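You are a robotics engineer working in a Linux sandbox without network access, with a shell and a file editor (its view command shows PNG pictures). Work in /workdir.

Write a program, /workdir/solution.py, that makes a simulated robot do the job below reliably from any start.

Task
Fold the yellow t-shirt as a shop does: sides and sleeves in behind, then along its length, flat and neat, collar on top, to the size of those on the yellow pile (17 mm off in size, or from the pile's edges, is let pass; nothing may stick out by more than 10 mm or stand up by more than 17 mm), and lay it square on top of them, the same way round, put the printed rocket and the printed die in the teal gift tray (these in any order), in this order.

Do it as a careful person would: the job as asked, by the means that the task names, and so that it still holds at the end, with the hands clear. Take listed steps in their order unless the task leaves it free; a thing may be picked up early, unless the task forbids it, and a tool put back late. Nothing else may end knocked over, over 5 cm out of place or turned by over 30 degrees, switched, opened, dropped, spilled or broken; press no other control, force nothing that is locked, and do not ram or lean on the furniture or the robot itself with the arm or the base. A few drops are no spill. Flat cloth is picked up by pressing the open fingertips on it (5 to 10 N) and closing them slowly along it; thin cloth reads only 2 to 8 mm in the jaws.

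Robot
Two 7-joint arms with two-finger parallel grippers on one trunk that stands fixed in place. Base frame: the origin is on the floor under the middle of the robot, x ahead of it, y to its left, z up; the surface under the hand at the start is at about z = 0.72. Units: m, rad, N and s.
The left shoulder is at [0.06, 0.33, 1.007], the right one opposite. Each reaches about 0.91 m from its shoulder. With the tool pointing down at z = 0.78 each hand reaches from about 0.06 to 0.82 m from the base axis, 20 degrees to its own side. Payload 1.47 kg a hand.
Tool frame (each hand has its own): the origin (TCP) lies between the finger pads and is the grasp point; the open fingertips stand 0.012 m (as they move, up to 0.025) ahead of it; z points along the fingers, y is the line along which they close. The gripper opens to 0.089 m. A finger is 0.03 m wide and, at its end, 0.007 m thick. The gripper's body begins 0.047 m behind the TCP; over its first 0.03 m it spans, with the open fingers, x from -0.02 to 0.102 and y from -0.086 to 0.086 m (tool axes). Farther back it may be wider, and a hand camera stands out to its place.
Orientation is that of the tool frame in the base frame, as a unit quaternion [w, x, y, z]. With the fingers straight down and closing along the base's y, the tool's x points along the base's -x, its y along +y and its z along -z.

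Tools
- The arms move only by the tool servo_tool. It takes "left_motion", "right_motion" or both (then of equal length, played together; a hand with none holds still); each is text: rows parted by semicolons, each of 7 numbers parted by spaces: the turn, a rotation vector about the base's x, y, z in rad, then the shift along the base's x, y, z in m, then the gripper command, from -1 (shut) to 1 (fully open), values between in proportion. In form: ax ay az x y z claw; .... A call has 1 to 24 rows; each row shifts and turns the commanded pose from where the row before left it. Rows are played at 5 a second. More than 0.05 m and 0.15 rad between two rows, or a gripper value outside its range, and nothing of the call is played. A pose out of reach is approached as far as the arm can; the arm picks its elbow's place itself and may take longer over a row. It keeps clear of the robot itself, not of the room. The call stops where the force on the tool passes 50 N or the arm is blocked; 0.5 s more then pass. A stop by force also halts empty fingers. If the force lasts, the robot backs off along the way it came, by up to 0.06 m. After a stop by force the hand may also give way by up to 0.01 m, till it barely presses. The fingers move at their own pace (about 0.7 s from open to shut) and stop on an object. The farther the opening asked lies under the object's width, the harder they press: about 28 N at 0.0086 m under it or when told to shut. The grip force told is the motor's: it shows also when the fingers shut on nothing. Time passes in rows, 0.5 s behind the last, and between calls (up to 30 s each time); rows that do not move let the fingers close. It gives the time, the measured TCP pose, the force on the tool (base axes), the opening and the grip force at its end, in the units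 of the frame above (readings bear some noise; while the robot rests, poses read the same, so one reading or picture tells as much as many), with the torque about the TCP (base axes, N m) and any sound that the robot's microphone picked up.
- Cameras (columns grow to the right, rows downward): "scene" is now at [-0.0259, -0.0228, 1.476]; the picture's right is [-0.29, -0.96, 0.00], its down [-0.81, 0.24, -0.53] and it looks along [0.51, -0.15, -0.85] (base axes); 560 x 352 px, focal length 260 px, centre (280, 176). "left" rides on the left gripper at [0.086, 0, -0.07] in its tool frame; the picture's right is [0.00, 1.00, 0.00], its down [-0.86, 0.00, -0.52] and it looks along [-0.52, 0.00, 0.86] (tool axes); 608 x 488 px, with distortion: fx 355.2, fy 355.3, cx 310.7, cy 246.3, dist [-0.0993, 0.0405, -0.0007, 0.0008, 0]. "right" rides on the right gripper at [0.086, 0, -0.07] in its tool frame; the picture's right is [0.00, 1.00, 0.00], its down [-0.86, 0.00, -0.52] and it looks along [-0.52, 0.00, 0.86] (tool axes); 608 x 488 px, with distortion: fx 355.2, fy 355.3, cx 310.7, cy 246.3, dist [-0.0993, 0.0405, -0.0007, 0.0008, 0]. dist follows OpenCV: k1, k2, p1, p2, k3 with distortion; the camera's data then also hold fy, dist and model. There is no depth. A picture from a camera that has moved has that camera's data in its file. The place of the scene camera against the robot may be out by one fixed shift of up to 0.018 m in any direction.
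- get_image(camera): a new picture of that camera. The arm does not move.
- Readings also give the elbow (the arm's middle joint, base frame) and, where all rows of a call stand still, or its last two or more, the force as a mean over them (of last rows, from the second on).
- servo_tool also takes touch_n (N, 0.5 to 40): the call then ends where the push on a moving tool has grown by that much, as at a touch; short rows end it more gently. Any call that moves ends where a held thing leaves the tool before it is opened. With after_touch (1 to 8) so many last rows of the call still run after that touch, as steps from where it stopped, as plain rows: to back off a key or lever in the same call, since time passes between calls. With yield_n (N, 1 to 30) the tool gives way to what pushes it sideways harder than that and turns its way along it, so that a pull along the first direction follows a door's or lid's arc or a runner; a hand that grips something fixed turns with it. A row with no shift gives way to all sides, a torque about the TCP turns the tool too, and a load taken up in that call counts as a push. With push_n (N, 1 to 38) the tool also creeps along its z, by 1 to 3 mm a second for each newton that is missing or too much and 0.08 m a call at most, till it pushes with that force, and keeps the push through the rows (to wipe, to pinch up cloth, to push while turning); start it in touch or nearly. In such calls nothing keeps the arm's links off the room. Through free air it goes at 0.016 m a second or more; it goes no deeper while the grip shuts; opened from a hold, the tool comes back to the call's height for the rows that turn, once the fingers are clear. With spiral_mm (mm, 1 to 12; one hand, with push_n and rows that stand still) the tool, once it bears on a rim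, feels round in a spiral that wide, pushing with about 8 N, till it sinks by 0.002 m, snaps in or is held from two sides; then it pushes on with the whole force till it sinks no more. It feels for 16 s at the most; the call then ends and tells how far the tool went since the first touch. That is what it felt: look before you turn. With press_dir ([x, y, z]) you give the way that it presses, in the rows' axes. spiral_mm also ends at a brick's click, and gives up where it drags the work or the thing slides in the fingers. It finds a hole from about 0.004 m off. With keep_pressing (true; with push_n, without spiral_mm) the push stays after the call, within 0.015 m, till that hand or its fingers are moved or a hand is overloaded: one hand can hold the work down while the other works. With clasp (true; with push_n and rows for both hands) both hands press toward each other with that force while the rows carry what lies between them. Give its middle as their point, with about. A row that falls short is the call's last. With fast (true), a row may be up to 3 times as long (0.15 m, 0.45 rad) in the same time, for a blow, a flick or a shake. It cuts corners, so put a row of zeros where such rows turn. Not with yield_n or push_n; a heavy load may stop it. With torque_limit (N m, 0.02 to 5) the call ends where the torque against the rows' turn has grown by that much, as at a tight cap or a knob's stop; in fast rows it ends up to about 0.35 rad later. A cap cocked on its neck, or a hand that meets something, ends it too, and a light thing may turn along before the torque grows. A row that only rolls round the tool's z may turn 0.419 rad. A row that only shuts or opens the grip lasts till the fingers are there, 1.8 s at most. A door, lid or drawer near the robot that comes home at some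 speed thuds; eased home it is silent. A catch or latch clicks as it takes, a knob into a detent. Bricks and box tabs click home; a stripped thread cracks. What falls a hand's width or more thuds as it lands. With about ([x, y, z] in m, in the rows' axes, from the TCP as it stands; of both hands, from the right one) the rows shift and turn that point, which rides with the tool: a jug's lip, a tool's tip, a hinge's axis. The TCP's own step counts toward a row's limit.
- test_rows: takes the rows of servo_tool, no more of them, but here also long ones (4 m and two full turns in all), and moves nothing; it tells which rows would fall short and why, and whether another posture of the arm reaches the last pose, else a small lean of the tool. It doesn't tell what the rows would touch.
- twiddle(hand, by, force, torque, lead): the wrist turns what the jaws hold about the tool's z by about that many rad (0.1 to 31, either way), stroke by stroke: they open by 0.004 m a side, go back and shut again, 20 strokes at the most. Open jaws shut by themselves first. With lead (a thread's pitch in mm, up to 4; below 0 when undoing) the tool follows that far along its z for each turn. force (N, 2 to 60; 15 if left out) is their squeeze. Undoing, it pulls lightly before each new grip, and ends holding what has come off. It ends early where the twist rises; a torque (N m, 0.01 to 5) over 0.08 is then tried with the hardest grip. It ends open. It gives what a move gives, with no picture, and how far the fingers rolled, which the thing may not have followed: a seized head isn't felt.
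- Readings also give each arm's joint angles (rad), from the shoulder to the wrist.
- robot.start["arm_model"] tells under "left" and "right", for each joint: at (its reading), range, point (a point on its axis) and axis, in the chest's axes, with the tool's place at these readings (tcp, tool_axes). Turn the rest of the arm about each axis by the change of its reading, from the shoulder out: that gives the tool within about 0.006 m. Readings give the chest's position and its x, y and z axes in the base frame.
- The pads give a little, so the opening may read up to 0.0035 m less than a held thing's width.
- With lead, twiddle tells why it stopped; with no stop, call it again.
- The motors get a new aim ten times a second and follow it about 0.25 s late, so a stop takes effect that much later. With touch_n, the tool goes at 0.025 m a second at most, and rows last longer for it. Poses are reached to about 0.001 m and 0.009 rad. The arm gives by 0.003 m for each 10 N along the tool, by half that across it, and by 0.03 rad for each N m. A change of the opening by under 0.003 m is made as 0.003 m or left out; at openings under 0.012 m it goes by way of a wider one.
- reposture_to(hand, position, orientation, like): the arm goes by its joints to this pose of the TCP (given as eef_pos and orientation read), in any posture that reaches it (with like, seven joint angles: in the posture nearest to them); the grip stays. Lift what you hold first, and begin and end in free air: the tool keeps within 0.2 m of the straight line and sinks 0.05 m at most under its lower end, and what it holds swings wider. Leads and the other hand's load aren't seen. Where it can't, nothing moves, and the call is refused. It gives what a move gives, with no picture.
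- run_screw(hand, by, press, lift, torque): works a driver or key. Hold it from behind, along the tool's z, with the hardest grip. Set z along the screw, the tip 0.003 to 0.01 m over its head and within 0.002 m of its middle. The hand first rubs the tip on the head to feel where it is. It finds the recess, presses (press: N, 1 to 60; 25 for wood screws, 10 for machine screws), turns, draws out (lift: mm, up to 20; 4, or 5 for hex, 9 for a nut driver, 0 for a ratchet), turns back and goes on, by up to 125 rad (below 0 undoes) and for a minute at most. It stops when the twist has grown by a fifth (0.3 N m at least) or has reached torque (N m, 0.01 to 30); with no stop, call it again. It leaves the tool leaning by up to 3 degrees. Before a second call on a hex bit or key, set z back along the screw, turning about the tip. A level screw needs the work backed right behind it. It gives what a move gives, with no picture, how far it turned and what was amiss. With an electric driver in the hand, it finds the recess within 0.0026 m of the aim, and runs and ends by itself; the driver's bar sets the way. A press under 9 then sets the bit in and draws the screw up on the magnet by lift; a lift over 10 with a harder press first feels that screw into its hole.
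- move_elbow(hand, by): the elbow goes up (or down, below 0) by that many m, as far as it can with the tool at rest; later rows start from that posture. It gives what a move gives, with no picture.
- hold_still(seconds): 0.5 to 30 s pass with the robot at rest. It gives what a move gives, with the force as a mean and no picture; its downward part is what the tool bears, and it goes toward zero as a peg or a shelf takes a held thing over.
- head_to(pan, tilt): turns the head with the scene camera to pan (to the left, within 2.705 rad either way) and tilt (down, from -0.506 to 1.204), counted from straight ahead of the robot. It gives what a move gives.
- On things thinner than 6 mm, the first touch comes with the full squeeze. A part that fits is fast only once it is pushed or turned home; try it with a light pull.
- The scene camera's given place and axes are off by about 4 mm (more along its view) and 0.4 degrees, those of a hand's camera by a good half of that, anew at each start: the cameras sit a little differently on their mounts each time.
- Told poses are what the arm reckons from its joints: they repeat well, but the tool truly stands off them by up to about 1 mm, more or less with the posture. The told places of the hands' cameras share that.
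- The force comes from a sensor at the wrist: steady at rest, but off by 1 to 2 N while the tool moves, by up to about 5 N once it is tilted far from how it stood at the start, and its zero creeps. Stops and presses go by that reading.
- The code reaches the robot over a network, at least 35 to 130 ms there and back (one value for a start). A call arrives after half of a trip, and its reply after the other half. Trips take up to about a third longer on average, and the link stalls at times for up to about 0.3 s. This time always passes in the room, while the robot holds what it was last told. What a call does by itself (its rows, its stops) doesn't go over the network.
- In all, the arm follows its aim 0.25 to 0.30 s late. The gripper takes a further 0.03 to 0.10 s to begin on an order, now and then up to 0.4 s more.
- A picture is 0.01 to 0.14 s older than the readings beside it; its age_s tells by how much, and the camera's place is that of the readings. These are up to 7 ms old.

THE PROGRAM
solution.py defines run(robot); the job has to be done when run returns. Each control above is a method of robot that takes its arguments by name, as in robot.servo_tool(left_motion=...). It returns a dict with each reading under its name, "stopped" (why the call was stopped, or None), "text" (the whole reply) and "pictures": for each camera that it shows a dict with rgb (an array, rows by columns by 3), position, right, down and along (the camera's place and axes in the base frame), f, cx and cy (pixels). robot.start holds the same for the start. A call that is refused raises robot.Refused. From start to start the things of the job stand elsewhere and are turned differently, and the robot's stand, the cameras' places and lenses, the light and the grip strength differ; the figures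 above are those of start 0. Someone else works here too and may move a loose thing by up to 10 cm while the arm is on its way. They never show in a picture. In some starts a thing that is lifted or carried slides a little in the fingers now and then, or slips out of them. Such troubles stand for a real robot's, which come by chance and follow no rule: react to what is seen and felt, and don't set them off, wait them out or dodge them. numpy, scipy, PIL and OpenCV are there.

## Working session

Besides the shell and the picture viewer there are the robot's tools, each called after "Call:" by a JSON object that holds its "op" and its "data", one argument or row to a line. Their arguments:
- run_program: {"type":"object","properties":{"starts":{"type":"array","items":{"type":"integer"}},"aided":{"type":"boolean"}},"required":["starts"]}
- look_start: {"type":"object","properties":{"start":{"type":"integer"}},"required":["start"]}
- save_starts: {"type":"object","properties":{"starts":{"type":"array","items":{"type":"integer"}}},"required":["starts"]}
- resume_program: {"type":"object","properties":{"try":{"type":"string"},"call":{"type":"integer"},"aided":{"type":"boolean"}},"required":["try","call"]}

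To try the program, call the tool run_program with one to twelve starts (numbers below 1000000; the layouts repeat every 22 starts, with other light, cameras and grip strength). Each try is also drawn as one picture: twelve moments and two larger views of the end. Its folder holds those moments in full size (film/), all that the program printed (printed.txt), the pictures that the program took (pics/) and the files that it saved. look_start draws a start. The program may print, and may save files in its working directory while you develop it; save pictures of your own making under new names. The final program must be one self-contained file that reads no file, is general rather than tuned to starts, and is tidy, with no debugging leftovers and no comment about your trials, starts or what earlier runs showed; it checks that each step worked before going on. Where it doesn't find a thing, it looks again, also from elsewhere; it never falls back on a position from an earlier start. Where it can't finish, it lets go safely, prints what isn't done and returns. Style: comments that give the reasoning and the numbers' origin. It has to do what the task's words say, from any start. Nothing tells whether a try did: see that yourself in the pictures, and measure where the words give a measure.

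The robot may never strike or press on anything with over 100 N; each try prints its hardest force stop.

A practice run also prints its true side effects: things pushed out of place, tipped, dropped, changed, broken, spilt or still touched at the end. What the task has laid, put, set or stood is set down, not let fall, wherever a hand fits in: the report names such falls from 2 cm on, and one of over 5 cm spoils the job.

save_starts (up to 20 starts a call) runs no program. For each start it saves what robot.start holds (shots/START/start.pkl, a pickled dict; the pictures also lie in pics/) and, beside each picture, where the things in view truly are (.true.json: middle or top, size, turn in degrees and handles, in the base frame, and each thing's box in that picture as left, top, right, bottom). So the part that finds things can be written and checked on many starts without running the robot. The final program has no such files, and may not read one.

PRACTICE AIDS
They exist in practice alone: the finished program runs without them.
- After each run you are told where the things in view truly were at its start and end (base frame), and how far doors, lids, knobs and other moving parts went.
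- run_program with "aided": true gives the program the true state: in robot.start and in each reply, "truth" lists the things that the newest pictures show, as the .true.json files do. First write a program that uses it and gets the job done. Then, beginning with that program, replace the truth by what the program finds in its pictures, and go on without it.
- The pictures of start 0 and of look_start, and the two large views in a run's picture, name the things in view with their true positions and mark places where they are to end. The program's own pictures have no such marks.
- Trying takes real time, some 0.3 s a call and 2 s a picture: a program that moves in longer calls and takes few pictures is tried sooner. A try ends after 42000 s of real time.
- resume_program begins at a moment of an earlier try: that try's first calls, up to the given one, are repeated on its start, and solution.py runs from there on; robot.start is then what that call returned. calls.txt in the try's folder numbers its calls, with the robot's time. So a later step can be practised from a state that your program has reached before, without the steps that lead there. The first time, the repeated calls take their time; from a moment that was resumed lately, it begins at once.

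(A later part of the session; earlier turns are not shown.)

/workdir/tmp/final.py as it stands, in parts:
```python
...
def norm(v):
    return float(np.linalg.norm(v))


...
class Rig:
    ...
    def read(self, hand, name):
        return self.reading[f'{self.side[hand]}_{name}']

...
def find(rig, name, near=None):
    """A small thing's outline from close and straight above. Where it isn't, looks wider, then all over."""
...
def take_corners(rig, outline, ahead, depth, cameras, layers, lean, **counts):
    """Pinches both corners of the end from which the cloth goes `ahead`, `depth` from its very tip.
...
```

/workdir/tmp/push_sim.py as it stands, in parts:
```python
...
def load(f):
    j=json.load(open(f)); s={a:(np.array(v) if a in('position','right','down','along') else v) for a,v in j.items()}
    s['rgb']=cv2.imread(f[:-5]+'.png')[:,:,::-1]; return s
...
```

```bash
cd /workdir; cat tmp/cat.py; ls runs/021_start227/*.png runs/021_start225/*.png; python3 - <<'E'
import cv2,numpy as np,glob
fs=[glob.glob(f'/workdir/runs/021_start227/p{n:02d}*.png')[0] for n in (8,9,11,12,13)]+[glob.glob(f'/workdir/runs/021_start225/p{n:02d}*.png')[0] for n in (8,)]
ims=[cv2.imread(f) for f in fs]
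cv2.imwrite('/workdir/tmp/a.png',np.vstack([np.hstack(ims[:3]),np.hstack(ims[3:])]))
E
```

```text
import sys,cv2,numpy as np
# usage: cat.py out cols scale files...
out=sys.argv[1];cols=int(sys.argv[2]);sc=float(sys.argv[3])
ims=[]
for f in sys.argv[4:]:
    im=cv2.imread(f); im=cv2.resize(im,None,fx=sc,fy=sc,interpolation=cv2.INTER_AREA if sc<1 else cv2.INTER_CUBIC)
    cv2.putText(im,f.split('/')[-1][:-4],(3,14),0,0.5,(0,0,255),1); ims.append(im)
H=max(i.shape[0] for i in ims);W=max(i.shape[1] for i in ims)
ims=[np.pad(i,((0,H-i.shape[0]),(0,W-i.shape[1]),(0,0))) for i in ims]
while len(ims)%cols: ims.append(np.zeros((H,W,3),np.uint8))
cv2.imwrite(out,np.vstack([np.hstack(ims[i:i+cols]) for i in range(0,len(ims),cols)]))
runs/021_start225/film.png
runs/021_start225/p01_turn_over.png
runs/021_start225/p02_turn_over.png
runs/021_start225/p03_turn_over.png
runs/021_start225/p04_turn_over.png
runs/021_start225/p05_turn_over-take_fold_line.png
runs/021_start225/p06_turn_over-take_fold_line.png
runs/021_start225/p07_fold_second_side.png
runs/021_start225/p08_fold_in_length.png
runs/021_start227/film.png
runs/021_start227/p01_turn_over.png
runs/021_start227/p02_turn_over.png
runs/021_start227/p03_turn_over.png
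runs/021_start227/p04_turn_over.png
runs/021_start227/p05_turn_over-find.png
runs/021_start227/p06_turn_over-find.png
runs/021_start227/p07_turn_over-take_fold_line.png
runs/021_start227/p08_turn_over-take_fold_line.png
runs/021_start227/p09_fold_second_side.png
runs/021_start227/p10_fold_in_length.png
runs/021_start227/p11_fold_in_length.png
runs/021_start227/p12_fold_in_length.png
runs/021_start227/p13_onto_pile-see_folded.png
runs/021_start227/p14_onto_pile-see_pile.png
```

View /workdir/tmp/a.png

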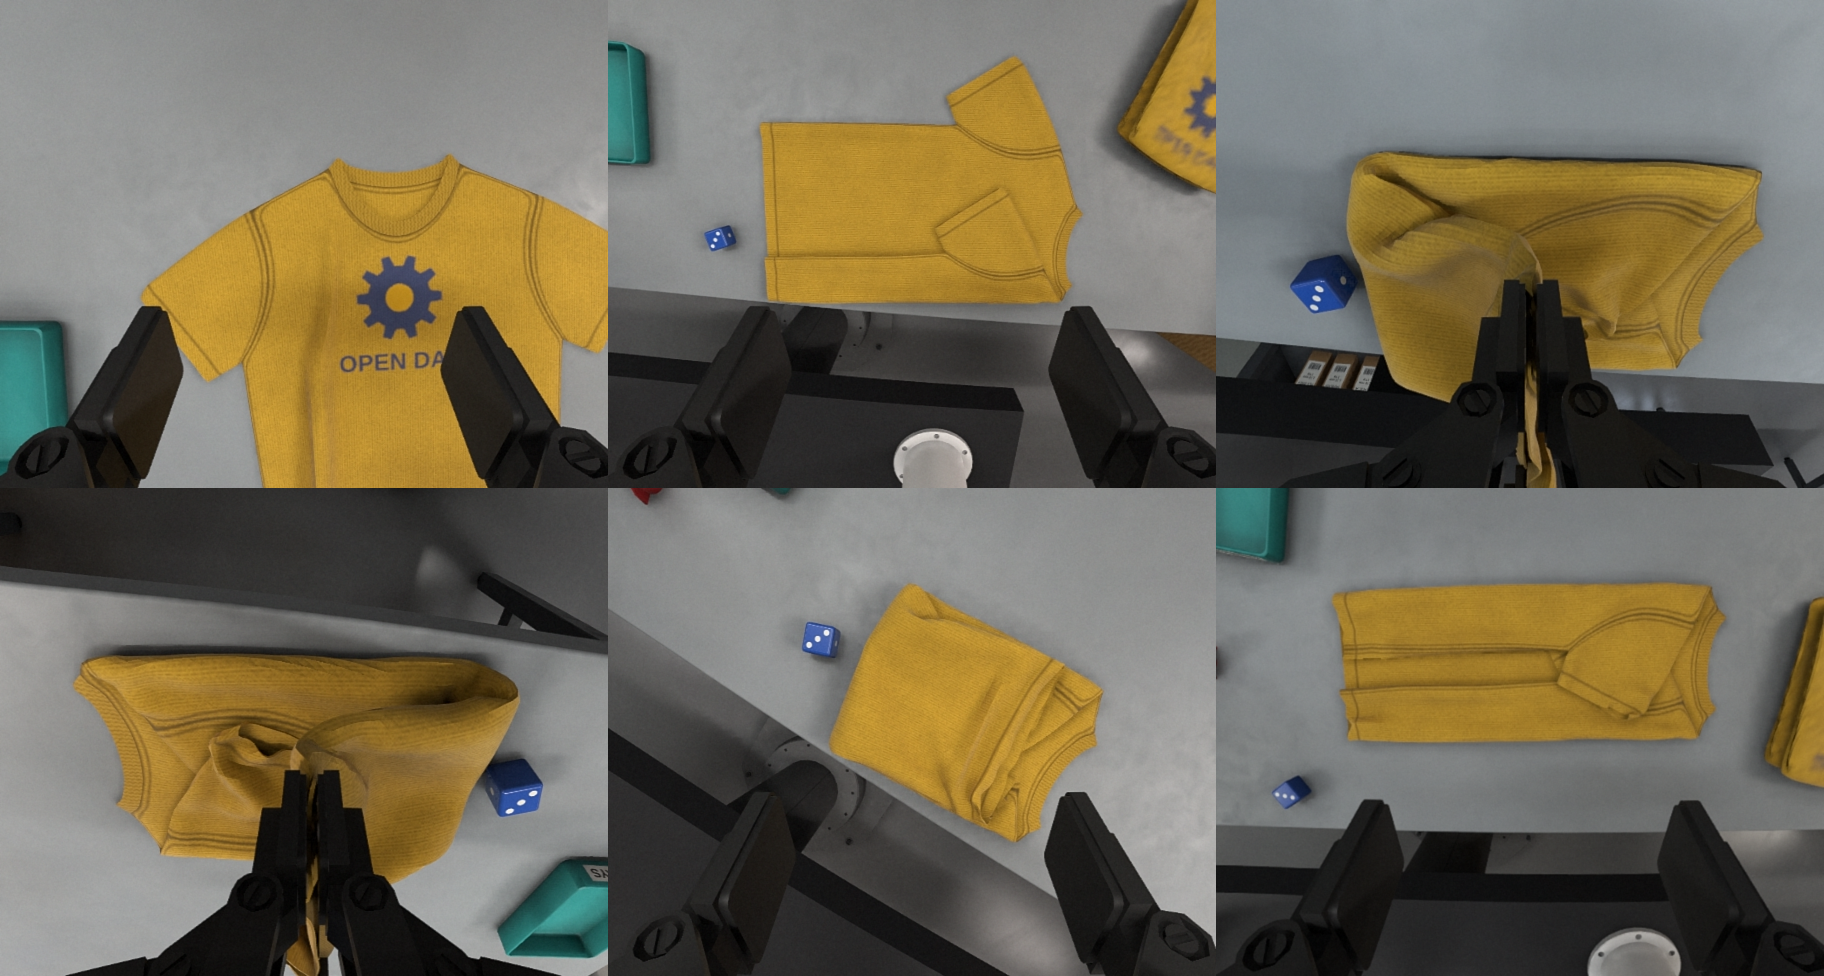

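```bash
cd /workdir; awk '/PIC p11_/{f=0} /PIC p06_/{f=1} f' runs/021_start227/log.txt | cut -c1-200 | grep -v "^ *o .*xx" | head -150
```

```text
PIC p06_turn_over-find ('yellow t', [0.626, -0.239, 0.722], None, 0.728) ('folded y', [0.647, -0.65, 0.751], -111.0, None) ('folded y', [0.657, -0.647, 0.73], -113.0, None)
LOG find pts([0.568 0.165])
LOG plan_place [[ 0.36  -0.276], [ 0.087 -0.996]]
 19.9   89 turn_over.take_fold_line.travel n=4
      o [ 0.46  -0.431  0.22  -3.14   0.002  0.002] F=[-0.1, -0.1, -0.1] o=0.0887 q=0.5 -0.2 -0.7 2.2 -0.2 1.1 -0.1 T=[-0.01, 0.0, 0.0]
 22.5   99 turn_over.take_fold_line.hover.travel n=6
      i [ 0.422 -0.034  0.141  3.11  -0.    -0.002] F=[0.4, -0.3, -0.1] o=0.04 q=1.0 0.2 -0.3 2.0 0.1 0.9 0.7 T=[0.05, 0.06, 0.01]
 25.0  107 turn_over.take_fold_line.hover n=5
      i [ 0.422 -0.135  0.055  3.106  0.002 -0.002] F=[-0.1, 0.1, -0.1] o=0.04 q=1.1 0.6 -0.2 1.7 0.1 0.8 0.8 T=[0.0, -0.02, 0.0]
PIC p07_turn_over-take_fold_line ('yellow t', [0.626, -0.239, 0.722], None, 0.728) ('folded y', [0.647, -0.65, 0.751], -111.0, None) ('folded y', [0.657, -0.647, 0.73], -113.0, None)
 26.4  134 turn_over.take_fold_line.pinch n=2
      i [ 0.421 -0.135  0.004  3.106  0.002 -0.002] F=[-0.1, -0.2, 0.1] o=0.04 q=1.1 0.7 -0.2 1.7 0.2 0.7 0.8 T=[0.02, -0.03, 0.01]
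 27.7  212 turn_over.take_fold_line.pinch n=3
      i [ 0.422 -0.136  0.002  3.106  0.004 -0.004] F=[-1.6, 1.4, 7.2] o=0.0403 q=1.1 0.7 -0.2 1.7 0.2 0.7 0.8 T=[0.1, 0.06, 0.01]
 30.0  382 turn_over.take_fold_line.pinch n=7
      i [ 0.423 -0.154  0.003  3.108  0.004 -0.   ] F=[-0.2, 2.1, 6.7] o=0.0041 q=1.1 0.8 -0.2 1.6 0.2 0.8 0.8 T=[0.07, -0.05, -0.01]
 31.0  444 turn_over.take_fold_line.pinch n=2
      i [ 0.421 -0.153  0.022  3.108  0.004  0.002] F=[-0.2, -0.2, -0.5] o=0.0041 q=1.1 0.7 -0.2 1.6 0.2 0.8 0.8 T=[0.04, -0.05, 0.0]
 32.4  506 turn_over.take_fold_line.carry n=3
      i [ 0.371 -0.152  0.018  3.109 -0.002 -0.374] F=[0.2, 0.2, -0.3] o=0.0035 q=0.8 0.5 0.2 2.1 0.6 0.3 0.4 T=[0.0, 0.01, 0.01]
 35.9  653 turn_over.take_fold_line.travel n=10
      o [ 0.701 -0.139  0.217 -3.146  0.499 -0.001] F=[0.1, 0.1, -0.7] o=0.0887 q=0.7 0.4 -0.4 1.8 -0.0 0.5 0.4 T=[-0.02, -0.02, -0.01]
PIC p08_turn_over-take_fold_line ('yellow t', [0.582, -0.231, 0.723], None, 0.749)
LOG shift_onto [[-0.046  0.003], 0.0043]
 38.6  768 turn_over.take_fold_line.hover.travel n=4
      o [ 0.758 -0.237  0.14  -3.18   0.06  -0.007] F=[0.0, -0.1, -0.4] o=0.04 q=0.3 0.9 -0.3 1.0 0.2 1.2 0.1 T=[0.01, 0.0, -0.01]
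 41.1  859 turn_over.take_fold_line.hover n=5
      o [ 0.755 -0.138  0.055 -3.176  0.062  0.001] F=[-0.1, -0.1, -0.5] o=0.04 q=0.4 1.1 -0.2 0.9 0.2 1.1 0.2 T=[0.01, -0.01, 0.0]
 42.3  905 turn_over.take_fold_line.pinch n=2
      o [ 0.756 -0.138  0.005 -3.174  0.06  -0.001] F=[0.3, 0.2, -0.5] o=0.04 q=0.4 1.2 -0.2 0.9 0.2 1.1 0.2 T=[-0.04, 0.04, 0.0]
 43.6  968 turn_over.take_fold_line.pinch n=3
      o [ 0.757 -0.138  0.003 -3.176  0.062 -0.001] F=[-2.0, -0.9, 6.5] o=0.0403 q=0.4 1.2 -0.2 0.9 0.2 1.1 0.2 T=[0.0, 0.11, -0.01]
 45.6 1075 turn_over.take_fold_line.pinch n=7
      o [ 0.758 -0.155  0.003 -3.176  0.066  0.001] F=[0.4, 1.8, 5.9] o=0.0035 q=0.4 1.1 -0.2 0.9 0.2 1.0 0.2 T=[0.01, 0.09, -0.02]
 46.7 1124 turn_over.take_fold_line.pinch n=2
      o [ 0.756 -0.158  0.021 -3.178  0.054 -0.005] F=[-0.2, 0.0, -0.5] o=0.0035 q=0.4 1.1 -0.2 0.9 0.2 1.1 0.2 T=[-0.01, -0.02, 0.0]
 52.0 1395 turn_over.carry n=19
      i [ 0.716 -0.05   0.34   1.628  0.673  0.065] F=[0.3, -0.3, -0.1] o=0.0035 q=0.8 0.6 -0.3 1.1 -0.4 0.9 -0.7 T=[-0.08, 0.04, -0.02]
      o [ 0.75  -0.436  0.341 -4.646  0.688  0.063] F=[-0.5, 0.3, -1.3] o=0.0035 q=0.2 0.3 -0.5 1.7 0.6 0.6 0.9 T=[0.01, -0.11, 0.07]
 56.1 1543 turn_over.carry n=13
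      i [ 0.323 -0.085  0.01   1.632 -0.02   0.002] F=[0.5, -0.7, 1.6] o=0.0035 q=1.0 0.4 0.0 2.1 0.0 0.6 -0.5 T=[0.03, -0.08, 0.01]
      o [ 0.358 -0.472  0.01  -4.652 -0.003  0.003] F=[-0.1, 0.6, 0.2] o=0.0035 q=0.2 0.1 -0.6 2.7 0.1 0.4 1.0 T=[0.03, -0.06, 0.0]
 57.7 1604 turn_over.let_go n=5
      i [ 0.288 -0.088  0.029  1.632 -0.019  0.004] F=[-0.2, 0.2, -0.3] o=0.0252 q=1.0 0.4 0.0 2.2 0.0 0.6 -0.4 T=[-0.02, -0.04, 0.0]
      o [ 0.323 -0.475  0.029 -4.649 -0.002  0.004] F=[-0.3, -0.3, -0.3] o=0.0249 q=0.2 -0.2 -0.8 2.8 -0.3 0.4 1.2 T=[0.04, -0.03, 0.0]
 59.8 1614 turn_over.let_go.rise n=3
      i [ 0.288 -0.088  0.125  1.632 -0.021  0.004] F=[0.2, -0.2, 0.0] o=0.0252 q=1.0 0.2 0.1 2.1 0.0 0.9 -0.5 T=[0.04, 0.02, 0.0]
      o [ 0.323 -0.475  0.127 -4.652 -0.003  0.003] F=[-0.1, -0.4, -0.3] o=0.0249 q=0.1 -0.5 -0.6 2.8 -0.4 0.9 1.3 T=[0.04, -0.01, 0.0]
 64.2 1628 fold_second_side.look.travel n=14
      i [ 0.458  0.329  0.215  3.134 -0.    -0.022] F=[0.2, 0.2, -0.1] o=0.0252 q=0.5 -0.3 -0.4 2.3 -0.1 1.1 0.1 T=[-0.03, 0.02, 0.01]
      o [ 0.459 -0.27   0.378 -3.052  0.341  0.023] F=[-0.1, -0.6, -0.4] o=0.0887 q=0.7 -0.6 -0.4 2.2 -0.3 1.2 0.3 T=[0.08, -0.02, 0.02]
PIC p09_fold_second_side ('yellow t', [0.443, -0.288, 0.724], None, 0.74)
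 68.8 1643 fold_second_side.hover.travel n=14
      i [ 0.554  0.032  0.139  1.663 -0.099 -0.005] F=[-0.2, -0.3, -0.2] o=0.0339 q=0.7 0.5 -0.2 1.6 0.1 1.1 -1.0 T=[0.05, -0.04, 0.0]
      o [ 0.662 -0.474  0.141 -1.482 -0.099 -0.007] F=[-0.3, -0.5, 0.0] o=0.0357 q=0.2 0.8 -0.7 1.3 0.4 1.3 -2.1 T=[0.05, -0.04, -0.01]
 71.3 1651 fold_second_side.hover n=5
      i [ 0.555 -0.068  0.056  1.657 -0.102 -0.01 ] F=[-0.3, -0.5, -0.5] o=0.0345 q=0.7 0.8 -0.1 1.3 0.2 1.1 -0.9 T=[0.07, -0.04, 0.0]
      o [ 0.662 -0.374  0.055 -1.49  -0.103 -0.011] F=[0.2, -0.6, -0.5] o=0.0357 q=0.4 0.8 -0.7 1.5 0.5 1.1 -2.0 T=[0.08, 0.04, -0.01]
 72.5 1669 fold_second_side.pinch n=2
      i [ 0.554 -0.069  0.004  1.657 -0.1   -0.009] F=[-0.3, -0.2, -0.5] o=0.0339 q=0.7 0.9 -0.1 1.3 0.2 1.0 -0.9 T=[0.04, -0.05, 0.01]
      o [ 0.662 -0.374  0.005 -1.489 -0.1   -0.003] F=[-0.1, -0.3, -0.2] o=0.0357 q=0.4 0.9 -0.6 1.5 0.6 1.0 -2.0 T=[0.03, 0.0, -0.01]
 73.8 1708 fold_second_side.pinch n=3
      i [ 0.556 -0.068  0.001  1.659 -0.089 -0.008] F=[-0.1, 2.2, 5.7] o=0.0348 q=0.7 0.9 -0.1 1.3 0.2 1.0 -0.9 T=[0.17, -0.08, 0.05]
      o [ 0.663 -0.373  0.002 -1.487 -0.09  -0.004] F=[-0.1, 0.4, 6.1] o=0.036 q=0.4 0.9 -0.6 1.5 0.6 1.0 -2.0 T=[-0.04, -0.19, -0.01]
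 75.8 1776 fold_second_side.pinch n=7
      i [ 0.541 -0.071  0.002  1.65  -0.089 -0.011] F=[1.8, 0.1, 5.4] o=0.0029 q=0.8 0.9 -0.1 1.4 0.2 0.9 -0.9 T=[0.06, 0.05, -0.01]
      o [ 0.647 -0.376  0.002 -1.482 -0.09  -0.01 ] F=[1.6, -0.3, 6.7] o=0.0023 q=0.4 0.9 -0.6 1.6 0.6 1.0 -2.1 T=[0.08, -0.04, 0.0]
 77.7 1834 fold_second_side.pinch n=2
      i [ 0.537 -0.07   0.021  1.652 -0.097 -0.008] F=[0.1, -0.2, -0.3] o=0.0029 q=0.8 0.8 -0.1 1.4 0.2 1.0 -0.9 T=[0.02, 0.01, 0.0]
      o [ 0.644 -0.375  0.022 -1.482 -0.099 -0.01 ] F=[-0.1, -0.5, -0.6] o=0.0023 q=0.4 0.8 -0.6 1.6 0.5 1.0 -2.0 T=[0.07, 0.0, 0.0]
 80.7 1951 fold_second_side.carry n=10
      i [ 0.434 -0.08   0.013  1.654  0.291  0.029] F=[0.5, -0.3, 0.2] o=0.0029 q=1.2 0.6 -0.4 2.1 -0.2 0.4 -0.4 T=[0.03, 0.09, 0.0]
      o [ 0.395 -0.406  0.02  -1.484  0.231  0.044] F=[0.2, 0.3, -0.8] o=0.0023 q=1.3 -0.1 -1.5 2.9 0.1 0.0 -2.1 T=[-0.02, 0.02, 0.0]
 82.5 2014 fold_second_side.let_go n=5
      i [ 0.4   -0.083  0.033  1.654  0.291  0.029] F=[0.6, -0.3, -0.1] o=0.0252 q=1.3 0.5 -0.4 2.1 -0.2 0.5 -0.3 T=[0.05, 0.09, 0.01]
      o [ 0.36  -0.41   0.04  -1.487  0.119  0.073] F=[-0.5, 0.0, -1.0] o=0.0249 q=0.5 -0.3 -0.9 2.9 -0.3 0.3 -1.8 T=[-0.02, -0.07, 0.0]
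 84.6 2020 fold_second_side.let_go.rise n=3
      i [ 0.4   -0.083  0.126  1.654  0.291  0.032] F=[0.5, -0.1, 0.2] o=0.0252 q=1.4 0.3 -0.4 2.1 -0.2 0.7 -0.3 T=[0.02, 0.08, 0.0]
      o [ 0.36  -0.409  0.128 -1.487  0.115  0.074] F=[0.1, -0.3, -0.5] o=0.0249 q=0.3 -0.6 -0.7 2.8 -0.4 0.8 -1.7 T=[0.03, 0.0, 0.0]
 88.9 2034 fold_in_length.look.travel n=14
      i [ 0.457  0.33   0.216  3.148 -0.006 -0.008] F=[0.2, -0.2, -0.2] o=0.0252 q=0.9 -0.3 -0.8 2.3 -0.3 1.1 0.2 T=[0.04, 0.02, 0.0]
      o [ 0.373 -0.284  0.3   -3.054  0.35   0.037] F=[-0.1, -0.4, -0.4] o=0.0887 q=0.0 -0.9 0.1 2.6 0.1 1.1 -0.0 T=[0.05, -0.03, 0.01]
PIC p10_fold_in_length ('yellow t', [0.42, -0.288, 0.727], None, 0.746)
 96.0 2059 fold_in_length.take_corners.travel n=24
      i [ 0.469  0.062  0.147  3.216  0.009 -0.092] F=[0.1, -0.6, -0.3] o=0.0345 q=1.2 0.1 -0.6 2.1 0.2 0.8 0.5 T=[0.08, 0.01, 0.0]
      o [ 0.299 -0.182  0.152 -0.156  0.033 -0.091] F=[0.3, -0.3, -0.6] o=0.0455 q=0.9 -0.6 -0.3 2.8 -0.3 1.0 -2.2 T=[0.02, 0.05, -0.01]
 97.0 2063 fold_in_length.take_corners.travel n=2
      i [ 0.47   0.039  0.141  3.226  0.006 -0.098] F=[-0.1, -0.1, 0.0] o=0.0345 q=1.2 0.2 -0.6 2.1 0.3 0.8 0.5 T=[0.03, -0.01, 0.0]
      o [ 0.293 -0.173  0.14   0.084  0.01  -0.098] F=[0.0, 0.0, -0.1] o=0.0429 q=1.0 -0.5 -0.3 2.8 -0.3 1.0 -2.4 T=[0.0, 0.0, 0.0]
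 98.1 2066 fold_in_length.take_corners.hover.travel n=2
      i [ 0.471  0.04   0.14   3.234  0.017 -0.101] F=[0.0, -0.5, 0.0] o=0.0345 q=1.2 0.2 -0.6 2.1 0.3 0.8 0.5 T=[0.09, 0.0, 0.0]
 99.8 2072 fold_in_length.take_corners.hover n=5
      i [ 0.471 -0.061  0.056  3.232  0.004 -0.098] F=[-0.1, -0.2, 0.0] o=0.0345 q=1.2 0.5 -0.5 1.9 0.5 0.7 0.5 T=[0.04, 0.0, 0.0]
101.0 2094 fold_in_length.take_corners.pinch n=2
      i [ 0.471 -0.06   0.005  3.232  0.012 -0.1  ] F=[-0.2, -0.5, 0.1] o=0.0345 q=1.1 0.6 -0.4 1.9 0.5 0.6 0.5 T=[0.06, -0.04, 0.0]
102.2 2142 fold_in_length.take_corners.pinch n=3
      i [ 0.472 -0.061  0.002  3.232  0.01  -0.1  ] F=[-1.6, 2.0, 8.8] o=0.0348 q=1.1 0.7 -0.4 1.9 0.5 0.6 0.5 T=[0.13, 0.18, 0.0]
104.3 2227 fold_in_length.take_corners.pinch n=7
      i [ 0.474 -0.078  0.003  3.232  0.01  -0.1  ] F=[-1.4, 1.2, 6.1] o=0.0035 q=1.1 0.7 -0.4 1.8 0.5 0.6 0.5 T=[0.02, -0.01, 0.01]
105.4 2270 fold_in_length.take_corners.pinch n=2
      i [ 0.473 -0.078  0.024  3.23   0.01  -0.098] F=[-0.5, -0.6, -0.2] o=0.0035 q=1.1 0.6 -0.4 1.8 0.5 0.7 0.5 T=[0.07, -0.08, 0.02]
106.6 2314 fold_in_length.take_corners n=2
      i [ 0.473 -0.078  0.019  3.226 -0.23  -0.118] F=[0.0, -0.1, -0.2] o=0.0035 q=1.0 0.7 -0.3 1.6 0.6 1.0 0.4 T=[0.02, -0.01, 0.0]
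107.8 2358 fold_in_length.take_corners.hover.travel n=2
      o [ 0.332 -0.169  0.14   0.092  0.007 -0.104] F=[-0.5, -0.2, -0.2] o=0.0429 q=1.0 -0.4 -0.4 2.6 -0.3 0.9 -2.4 T=[0.01, -0.05, 0.01]
109.5 2415 fold_in_length.take_corners.hover n=5
      o [ 0.331 -0.07   0.054  0.092  0.007 -0.104] F=[0.2, -0.5, -0.2] o=0.0429 q=1.1 0.1 -0.3 2.5 -0.1 0.6 -2.3 T=[0.06, 0.05, -0.01]
110.5 2450 fold_in_length.take_corners.pinch n=2
      o [ 0.331 -0.069  0.005  0.086  0.008 -0.096] F=[-0.2, -0.4, 0.2] o=0.0429 q=1.0 0.2 -0.2 2.5 -0.0 0.5 -2.4 T=[0.03, -0.02, 0.0]
111.8 2491 fold_in_length.take_corners.pinch n=3
      o [ 0.331 -0.068  0.001  0.088  0.01  -0.09 ] F=[-2.3, -0.9, 10.8] o=0.0435 q=1.0 0.2 -0.2 2.5 -0.0 0.5 -2.4 T=[0.08, 0.09, 0.02]
114.1 2599 fold_in_length.take_corners.pinch n=7
      o [ 0.334 -0.088  0.005  0.09   0.012 -0.092] F=[-0.7, 1.1, 6.0] o=0.0035 q=1.0 0.2 -0.3 2.6 -0.1 0.4 -2.4 T=[0.03, 0.0, 0.0]
115.1 2663 fold_in_length.take_corners.pinch n=2
      o [ 0.333 -0.091  0.026  0.09   0.01  -0.092] F=[0.0, -0.4, -0.4] o=0.0035 q=1.0 0.1 -0.3 2.6 -0.1 0.5 -2.4 T=[0.03, -0.01, -0.02]
118.2 2826 fold_in_length.carry n=8
      i [ 0.463  0.06   0.169  3.23  -0.148 -0.011] F=[-0.5, -0.3, -0.2] o=0.0035 q=1.0 0.2 -0.5 1.9 0.2 1.1 0.5 T=[0.03, -0.06, 0.01]
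      o [0.317 0.048 0.17  0.082 0.142 0.01 ] F=[-0.2, -0.3, -0.6] o=0.0035 q=1.1 -0.0 -0.1 2.3 -0.2 0.8 -2.1 T=[0.0, -0.07, 0.0]
121.1 2945 fold_in_length.carry n=7
      i [ 0.48  -0.127  0.1    3.262 -0.1   -0.008] F=[-0.1, -0.5, -0.4] o=0.0035 q=1.1 0.7 -0.4 1.4 0.4 1.1 0.7 T=[0.06, -0.01, 0.0]
      o [ 0.335 -0.145  0.1    0.122  0.1    0.008] F=[0.0, -0.3, -0.6] o=0.0035 q=0.9 -0.3 -0.4 2.8 -0.3 0.6 -2.4 T=[0.02, 0.0, 0.0]
```

```bash
cd /workdir; python3 tmp/cat.py tmp/a.png 2 1.3 runs/021_start227/p10*.png runs/021_start228/p08*.png runs/021_start220/p08*.png runs/021_start229/p08*.png; cat > tmp/op3h.py <<'E'
import re,glob,sys,numpy as np
for run in sys.argv[1:]:
  for d in sorted(glob.glob(f'/workdir/runs/{run}_start*')):
    s=int(d.split('start')[-1]); L=open(d+'/log.txt').read().split('\n')
    I=O=None; txt=''; fold=''
    for k,l in enumerate(L):
        if re.search(r'fold_in_length.take_corners n=',l) and I is None: I=L[k+1]
        if re.search(r'fold_in_length.take_corners.hover n=',l) and L[k+1].strip().startswith('o') and O is None: O=L[k+1]; txt=L[k+2][:60] if 'TEXT' in L[k+2] else ''
        if 'LOG see_folded' in l and not fold: fold=l[15:]
    if I and O:
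        f=lambda l:np.array(re.search(r'\[(.*?)\]',l).group(1).split(),float); q=lambda l:re.search(r'q=(.*?) T',l).group(1)
        i,o=f(I),f(O); print(run,s,s%22,'FN'[s%22 in (2,3,4,6,9,10,16,17,20)],'I',i[:2],'O',o[:2],'dx %.3f'%(i[0]-o[0]),'|',q(I),'|',q(O),txt,fold[fold.find('[[')+1:][:60])
E
python3 tmp/op3h.py 019 020 021
```

```text
019 134 2 N I [ 0.41  -0.001] O [ 0.265 -0.01 ] dx 0.145 | 0.9 0.4 -0.2 2.1 0.5 0.8 0.5 | 1.8 0.1 -0.7 2.5 -0.0 0.6 -2.4  [ 0.375 -0.088], [-0.283  0.959], 0.2289, 0.1873]]
019 137 5 F I [0.534 0.009] O [0.39  0.032] dx 0.144 | 0.2 0.8 0.4 1.6 -0.1 1.0 0.6 | 1.1 0.4 -0.3 2.1 0.1 0.8 -2.3  [ 0.467 -0.062], [0.004 1.   ], 0.2399, 0.1805]]
019 141 9 N I [ 0.401 -0.14 ] O [ 0.263 -0.151] dx 0.138 | 0.9 0.7 -0.1 1.7 0.4 0.8 0.8 | 0.6 -0.3 0.2 2.9 -0.1 0.6 -2.6  [ 0.354 -0.227], [-0.29   0.957], 0.2271, 0.1860]]
019 145 13 F I [ 0.491 -0.004] O [0.344 0.004] dx 0.147 | 0.3 0.7 0.3 1.8 0.0 0.9 0.6 | 1.2 0.2 -0.3 2.3 0.0 0.7 -2.3  [ 0.418 -0.082], [-0.08   0.997], 0.2423, 0.1896]]
019 150 18 F I [0.482 0.003] O [ 0.339 -0.011] dx 0.143 | 0.3 0.6 0.3 1.9 0.1 0.8 0.7 | 0.4 0.2 0.5 2.3 -0.3 0.7 -2.3  [ 0.435 -0.085], [-0.253  0.967], 0.2456, 0.1866]]
019 154 0 F I [ 0.473 -0.03 ] O [ 0.325 -0.022] dx 0.148 | 0.4 0.6 0.3 1.8 0.1 0.9 0.7 | 1.2 0.2 -0.3 2.4 -0.0 0.7 -2.3  [ 0.409 -0.107], [-0.105  0.994], 0.2461, 0.1816]]
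019 160 6 N I [ 0.444 -0.009] O [ 0.298 -0.006] dx 0.146 | 0.4 0.5 0.3 2.0 0.1 0.8 0.7 | 2.0 0.2 -1.0 2.4 0.2 0.7 -2.5  [ 0.389 -0.098], [-0.215  0.977], 0.2304, 0.1987]]
019 173 19 F I [0.493 0.007] O [0.346 0.018] dx 0.147 | 0.3 0.6 0.3 1.8 0.0 0.9 0.6 | 1.2 0.3 -0.3 2.2 0.0 0.7 -2.3  [ 0.421 -0.067], [-0.062  0.998], 0.2394, 0.1861]]
019 175 21 F I [ 0.436 -0.044] O [ 0.293 -0.054] dx 0.143 | 0.7 0.6 -0.0 1.9 0.4 0.8 0.6 | 1.2 0.0 -0.3 2.6 -0.1 0.6 -2.3  [ 0.385 -0.13 ], [-0.232  0.973], 0.2452, 0.1817]]
019 188 12 F I [ 0.505 -0.013] O [ 0.358 -0.02 ] dx 0.147 | 0.3 0.7 0.3 1.7 0.0 0.9 0.7 | 0.5 0.2 0.3 2.3 -0.2 0.7 -2.3  [ 0.442 -0.096], [-0.181  0.983], 0.2401, 0.1885]]
019 190 14 F I [0.502 0.012] O [0.359 0.022] dx 0.143 | 0.6 0.6 -0.1 1.8 0.3 0.9 0.4 | 0.1 0.4 0.8 2.2 -0.5 0.8 -1.9  [ 0.443 -0.068], [-0.081  0.997], 0.2426, 0.1835]]
019 193 17 N I [ 0.413 -0.133] O [ 0.263 -0.143] dx 0.150 | 0.3 0.8 0.6 1.7 -0.2 0.8 1.2 | 0.5 -0.3 0.3 2.9 -0.0 0.6 -2.6  [ 0.371 -0.226], [-0.274  0.962], 0.2362, 0.1975]]
020 198 0 F I [ 0.472 -0.027] O [ 0.331 -0.019] dx 0.141 | 0.4 0.6 0.3 1.8 0.1 0.9 0.6 | 1.2 0.2 -0.3 2.4 -0.0 0.7 -2.3  [ 0.408 -0.112], [-0.127  0.992], 0.2427, 0.1847]]
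020 199 1 F I [ 0.424 -0.05 ] O [ 0.29  -0.056] dx 0.134 | 0.3 0.6 0.4 1.9 0.1 0.7 0.9 | 1.2 0.0 -0.3 2.6 -0.1 0.6 -2.3  [ 0.362 -0.142], [-0.224  0.974], 0.2419, 0.1803]]
020 201 3 N I [ 0.442 -0.014] O [ 0.296 -0.012] dx 0.146 | 1.0 0.6 -0.4 1.9 0.6 0.9 0.4 | 1.6 0.1 -0.7 2.4 0.0 0.6 -2.4  [ 0.392 -0.099], [-0.208  0.978], 0.2303, 0.1908]]
020 202 4 N I [ 0.413 -0.101] O [ 0.265 -0.111] dx 0.148 | 0.5 0.6 0.4 1.8 0.1 0.7 1.0 | 0.7 -0.2 0.2 2.8 -0.1 0.6 -2.5  [ 0.363 -0.19 ], [-0.231  0.973], 0.2297, 0.1887]]
020 205 7 F I [ 0.48  -0.074] O [ 0.331 -0.065] dx 0.149 | 0.4 0.7 0.3 1.6 0.1 0.9 0.7 | 1.1 0.1 -0.3 2.5 -0.1 0.6 -2.3  [ 0.408 -0.168], [-0.084  0.996], 0.2453, 0.1949]]
020 206 8 F I [ 0.486 -0.007] O [0.345 0.001] dx 0.141 | 0.3 0.6 0.3 1.8 0.0 0.9 0.6 | 0.8 0.2 0.1 2.3 -0.1 0.7 -2.2  [ 0.427 -0.093], [-0.111  0.994], 0.2429, 0.1831]]
020 207 9 N I [ 0.416 -0.117] O [ 0.264 -0.129] dx 0.152 | 0.5 0.7 0.3 1.8 0.1 0.8 1.0 | 1.3 -0.3 -0.5 2.8 -0.4 0.6 -2.3  [ 0.369 -0.215], [-0.236  0.972], 0.2350, 0.1905]]
020 208 10 N I [ 0.411 -0.089] O [ 0.267 -0.094] dx 0.144 | 0.6 0.6 0.2 1.9 0.2 0.8 0.8 | 1.3 -0.1 -0.5 2.7 -0.3 0.6 -2.3  [ 0.373 -0.182], [-0.22   0.975], 0.2361, 0.1845]]
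020 209 11 F I [ 0.442 -0.043] O [ 0.297 -0.049] dx 0.145 | 0.8 0.6 -0.1 1.9 0.4 0.8 0.6 | 1.2 0.0 -0.3 2.5 -0.1 0.6 -2.3  [ 0.372 -0.133], [-0.209  0.978], 0.2407, 0.1931]]
020 213 15 F I [0.497 0.002] O [0.357 0.01 ] dx 0.140 | 0.3 0.7 0.3 1.8 0.0 0.9 0.6 | 1.2 0.3 -0.3 2.2 0.0 0.7 -2.4  [ 0.431 -0.081], [-0.105  0.994], 0.2378, 0.1885]]
020 214 16 N I [ 0.441 -0.007] O [ 0.295 -0.009] dx 0.146 | 1.0 0.6 -0.4 2.0 0.6 0.9 0.4 | 0.5 -0.0 0.5 2.4 -0.1 0.8 -2.3    TEXT ['left hand out of reach, approached as far as the a [ 0.383 -0.093], [-0.193  0.981], 0.2259, 0.1859]]
020 218 20 N I [ 0.444 -0.008] O [ 0.295 -0.004] dx 0.149 | 0.6 0.5 0.1 2.0 0.3 0.8 0.6 | 0.6 0.1 0.4 2.4 -0.2 0.7 -2.2  [ 0.406 -0.094], [-0.214  0.977], 0.2366, 0.2186]]
021 220 0 F I [ 0.464 -0.038] O [ 0.324 -0.03 ] dx 0.140 | 0.4 0.6 0.3 1.8 0.1 0.8 0.7 | 1.2 0.1 -0.3 2.4 -0.1 0.7 -2.3  [ 0.403 -0.121], [-0.109  0.994], 0.2408, 0.1815]]
021 222 2 N I [ 0.412 -0.004] O [ 0.267 -0.012] dx 0.145 | 0.3 0.5 0.4 2.1 0.2 0.7 0.8 | 1.8 0.1 -0.7 2.5 -0.0 0.6 -2.4  [ 0.355 -0.093], [-0.369  0.93 ], 0.2320, 0.1943]]
021 223 3 N I [ 0.445 -0.01 ] O [ 0.298 -0.008] dx 0.147 | 0.8 0.5 -0.2 1.9 0.5 0.8 0.5 | 1.6 0.2 -0.6 2.4 0.0 0.7 -2.4  [ 0.386 -0.095], [-0.23   0.973], 0.2305, 0.1847]]
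021 224 4 N I [ 0.425 -0.096] O [ 0.277 -0.096] dx 0.148 | 0.6 0.6 0.2 1.8 0.2 0.8 0.8 | 0.7 -0.1 0.2 2.7 -0.1 0.6 -2.4  [ 0.358 -0.189], [-0.254  0.967], 0.2262, 0.1913]]
021 225 5 F I [0.525 0.007] O [ 0.39  -0.003] dx 0.135 | 0.7 0.7 -0.2 1.6 0.4 1.0 0.3 | 1.0 0.2 -0.2 2.1 -0.0 0.9 -2.3    TEXT ['right hand out of reach, approached as far as the  
021 226 6 N I [ 0.441 -0.005] O [ 0.292 -0.002] dx 0.149 | 0.5 0.5 0.1 2.0 0.3 0.8 0.6 | 1.6 0.2 -0.6 2.4 0.1 0.7 -2.4  [ 0.382 -0.107], [-0.138  0.99 ], 0.2327, 0.1896]]
021 227 7 F I [ 0.473 -0.078] O [ 0.331 -0.07 ] dx 0.142 | 1.0 0.7 -0.3 1.6 0.6 1.0 0.4 | 1.1 0.1 -0.3 2.5 -0.1 0.6 -2.3  [ 0.413 -0.16 ], [-0.112  0.994], 0.2499, 0.1828]]
021 228 8 F I [ 0.481 -0.014] O [ 0.34  -0.005] dx 0.141 | 0.7 0.6 -0.1 1.8 0.4 0.9 0.4 | 1.2 0.2 -0.3 2.3 -0.0 0.7 -2.3  [ 0.414 -0.088], [-0.062  0.998], 0.2329, 0.1827]]
021 229 9 N I [ 0.405 -0.125] O [ 0.258 -0.136] dx 0.147 | 0.5 0.7 0.4 1.8 0.1 0.8 1.0 | 0.5 -0.3 0.3 2.9 0.0 0.6 -2.6  [ 0.366 -0.227], [-0.366  0.931], 0.2377, 0.1830]]
021 230 10 N I [ 0.409 -0.077] O [ 0.264 -0.088] dx 0.145 | 0.9 0.6 -0.2 1.9 0.5 0.8 0.7 | 1.8 -0.2 -0.9 2.7 -0.4 0.6 -2.2  [ 0.363 -0.169], [-0.284  0.959], 0.2363, 0.1947]]
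021 236 16 N I [ 0.44  -0.013] O [ 0.293 -0.009] dx 0.147 | 1.0 0.6 -0.4 1.9 0.6 0.9 0.4 | 2.9 -0.4 -1.9 2.4 -0.6 0.8 -1.9  [ 0.375 -0.11 ], [-0.219  0.976], 0.2184, 0.1823]]
021 240 20 N I [ 0.443 -0.006] O [ 0.292 -0.004] dx 0.151 | 0.2 0.6 0.4 2.0 0.0 0.8 0.7 | 0.6 0.1 0.4 2.4 -0.2 0.7 -2.2  [ 0.377 -0.103], [-0.226  0.974], 0.2322, 0.1921]]
```

View /workdir/tmp/a.png

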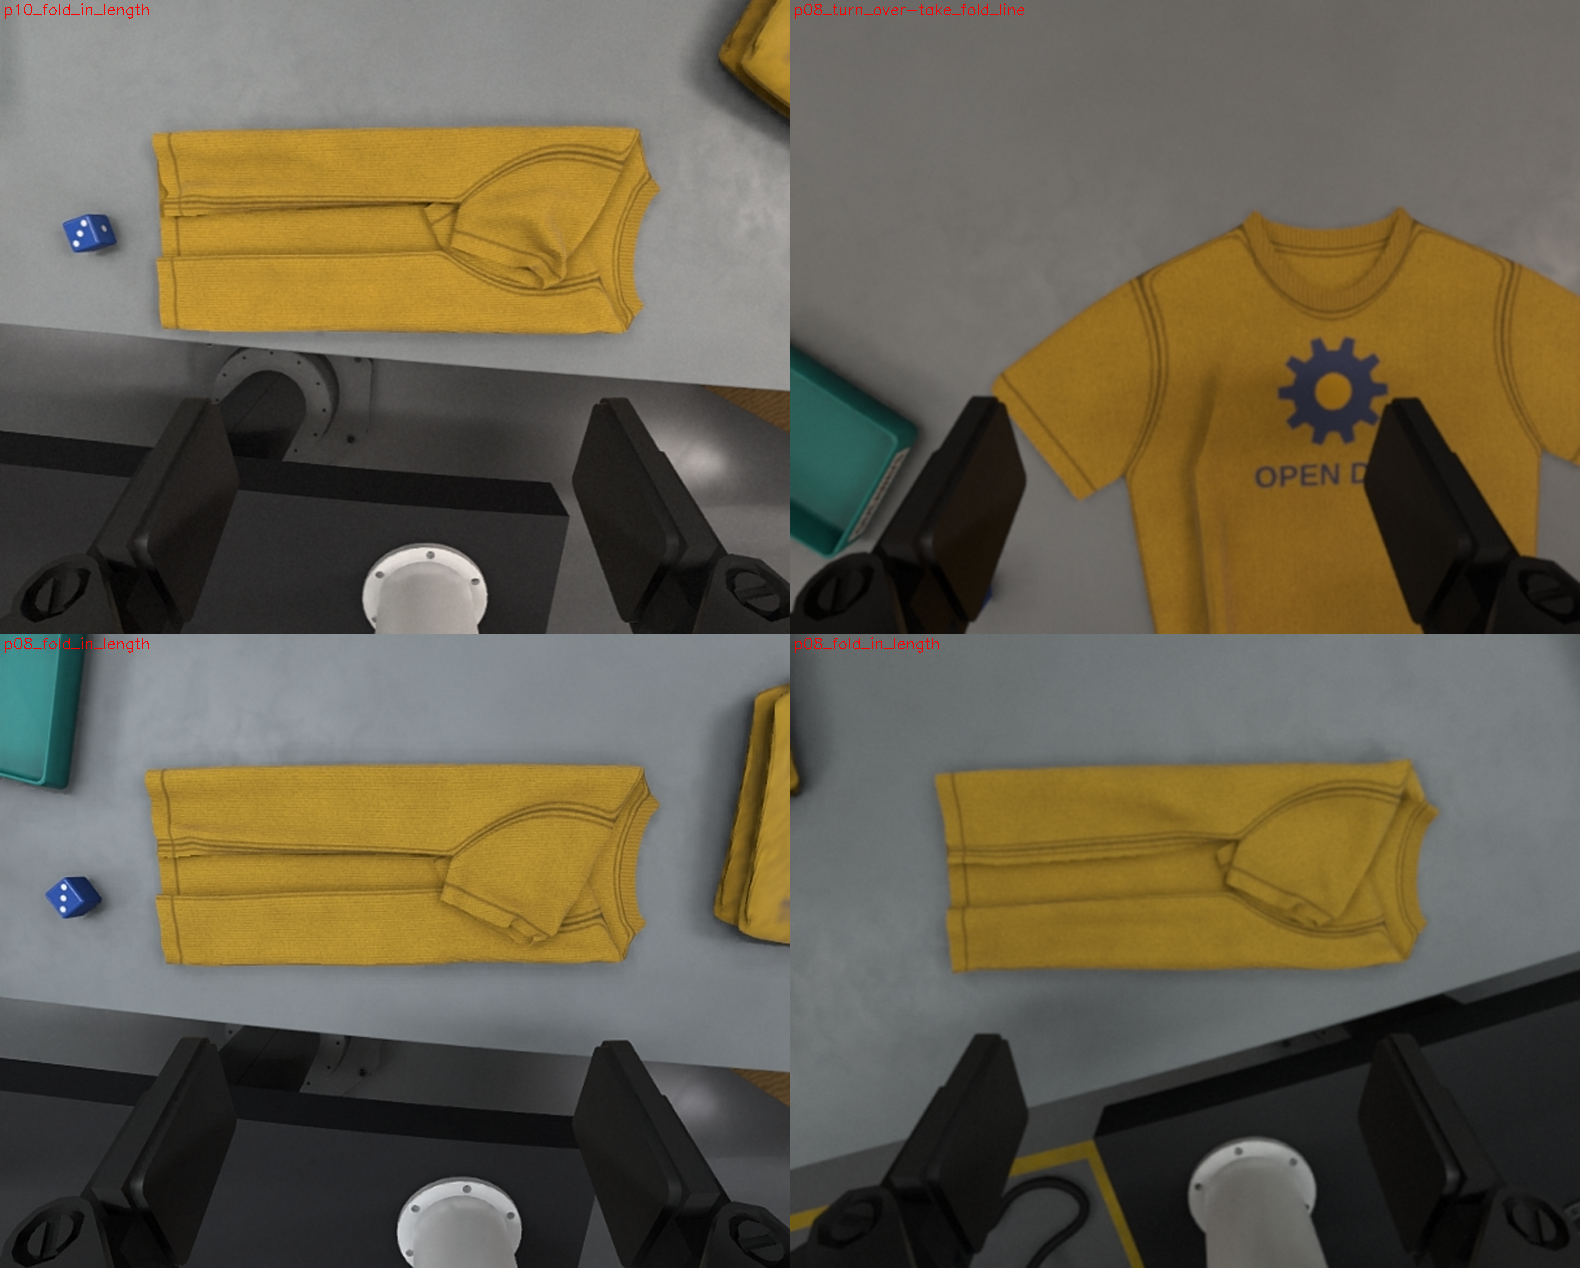

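```bash
cd /workdir; head -c 1500 runs/021_start227/calls.txt; echo; tail -5 runs/021_start227/calls.txt | cut -c1-400; ls runs/021_start227/pics | head; ls runs/021_start227/film; cat runs/021_start227/printed.txt | head; python3 - <<'E'
import glob,json,numpy as np
for d in sorted(glob.glob('/workdir/runs/0[12][0-9]_start*')):
    if int(d.split('/')[-1][:3])<17: continue
    last={}
    for f in sorted(glob.glob(d+'/p*.json')):
        T=json.load(open(f)).get('truth') or []
        for t in T:
            n=t['name']
            if n=='yellow t-shirt' or 'centre' not in t: continue
            if n.startswith('folded'):
                if t['centre'][2]<.74: continue
            c=np.array(t['centre'][:2])
            if n in last and np.linalg.norm(c-last[n][0])>.012:
                a,b=last[n][1],f.split('/')[-1][:-5]
                normal=(n.startswith('folded') and ('slide' in b or 'fill' in b or 'push' in b)) or (not n.startswith('folded') and 'put_in_tray' in a and 'put_in_tray' not in b) or ('put_in_tray' in a and 'put_in_tray' in b)
                if not normal: print(d[-12:],n,(c-last[n][0]).round(3),a,b)
            last[n]=(c,f.split('/')[-1][:-5])
E
```

```text
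1 5.5 s servo_tool
2 6.5 s servo_tool
3 6.7 s get_image
4 6.8 s get_image
5 9.5 s servo_tool
6 9.6 s get_image
7 9.8 s get_image
8 14.8 s servo_tool
9 14.9 s get_image
10 17.7 s servo_tool
11 17.8 s get_image
12 19.9 s servo_tool
13 22.5 s servo_tool
14 25.0 s servo_tool
15 25.1 s get_image
16 26.4 s servo_tool
17 27.7 s servo_tool
18 30.0 s servo_tool
19 31.0 s servo_tool
20 32.4 s servo_tool
21 35.9 s servo_tool
22 36.0 s get_image
23 38.6 s servo_tool
24 41.1 s servo_tool
25 42.3 s servo_tool
26 43.6 s servo_tool
27 45.6 s servo_tool
28 46.7 s servo_tool
29 52.0 s servo_tool
30 56.1 s servo_tool
31 57.7 s servo_tool
32 59.8 s servo_tool
33 64.2 s servo_tool
34 64.3 s get_image
35 68.8 s servo_tool
36 71.3 s servo_tool
37 72.5 s servo_tool
38 73.8 s servo_tool
39 75.8 s servo_tool
40 77.7 s servo_tool
41 80.7 s servo_tool
42 82.5 s servo_tool
43 84.6 s servo_tool
44 88.9 s servo_tool
45 89.0 s get_image
46 96.0 s servo_tool
47 97.0 s servo_tool
48 98.1 s servo_tool
49 99.8 s servo_tool
50 101.0 s servo_tool
51 102.2 s servo_tool
52 104.3 s servo_tool
53 105.4 s servo_tool
54 106.6 s servo_tool
55 107.8 s servo_tool
56 109.5 s servo_tool
57 110.5 s servo_tool
58 111.8 s servo_tool
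59 114.1 s servo_tool
60 115.1 s servo_tool
61 118.2 s servo_tool
62 121.1 s servo_tool
63 121.2 s get_image
64 121.5 s get_image
65 123.3 s servo_tool
66 124.9 s servo_tool
67 126.8 s servo_tool
68 131.8 s servo_tool
69 131.9 s get_image
70 136.4 s servo_tool
71 136.5 s get_image
72 141.5 s servo_
71 136.5 s get_image
72 141.5 s servo_tool
73 143.2 s servo_tool
74 144.5 s servo_tool
75 146.6 s servo_tool
000_left.json
000_left.png
000_right.json
000_right.png
000_scene.json
000_scene.png
004_left.json
004_left.png
005_right.json
005_right.png
00_0s.png
01_15s.png
02_25s.png
03_36s.png
04_47s.png
05_58s.png
06_71s.png
07_85s.png
08_102s.png
09_114s.png
10_132s.png
11_147s.png
  ( Trouble stopped in row 2 (right hand): the force on the tool passed its limit at 50 N (the readings are from after the stop); the commanded pose is now the measured one ['swing_round', 'pinch'] )
Not done: laying it on the pile, putting the rocket and the die in the tray (stopped in row 2 (right hand): the force on the tool passed its limit at 50 N (the readings are from after the stop); the commanded pose is now the measured one).
/017_start54 printed rocket [ 0.022 -0.026] p11_shirt_onto_pile-onto_pile-see_pile p12_shirt_onto_pile-onto_pile-see_package
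/017_start54 teal gift tray [ 0.106 -0.045] p11_shirt_onto_pile-onto_pile-see_pile p12_shirt_onto_pile-onto_pile-see_package
018_start131 printed rocket [ 0.013 -0.057] p36_fill_tray-find p37_fill_tray-put_in_tray
019_start137 printed rocket [-0.05  -0.014] p27_fill_tray-find p28_fill_tray-put_in_tray
021_start228 printed rocket [-0.005 -0.058] p31_fill_tray-find p32_fill_tray-put_in_tray
```

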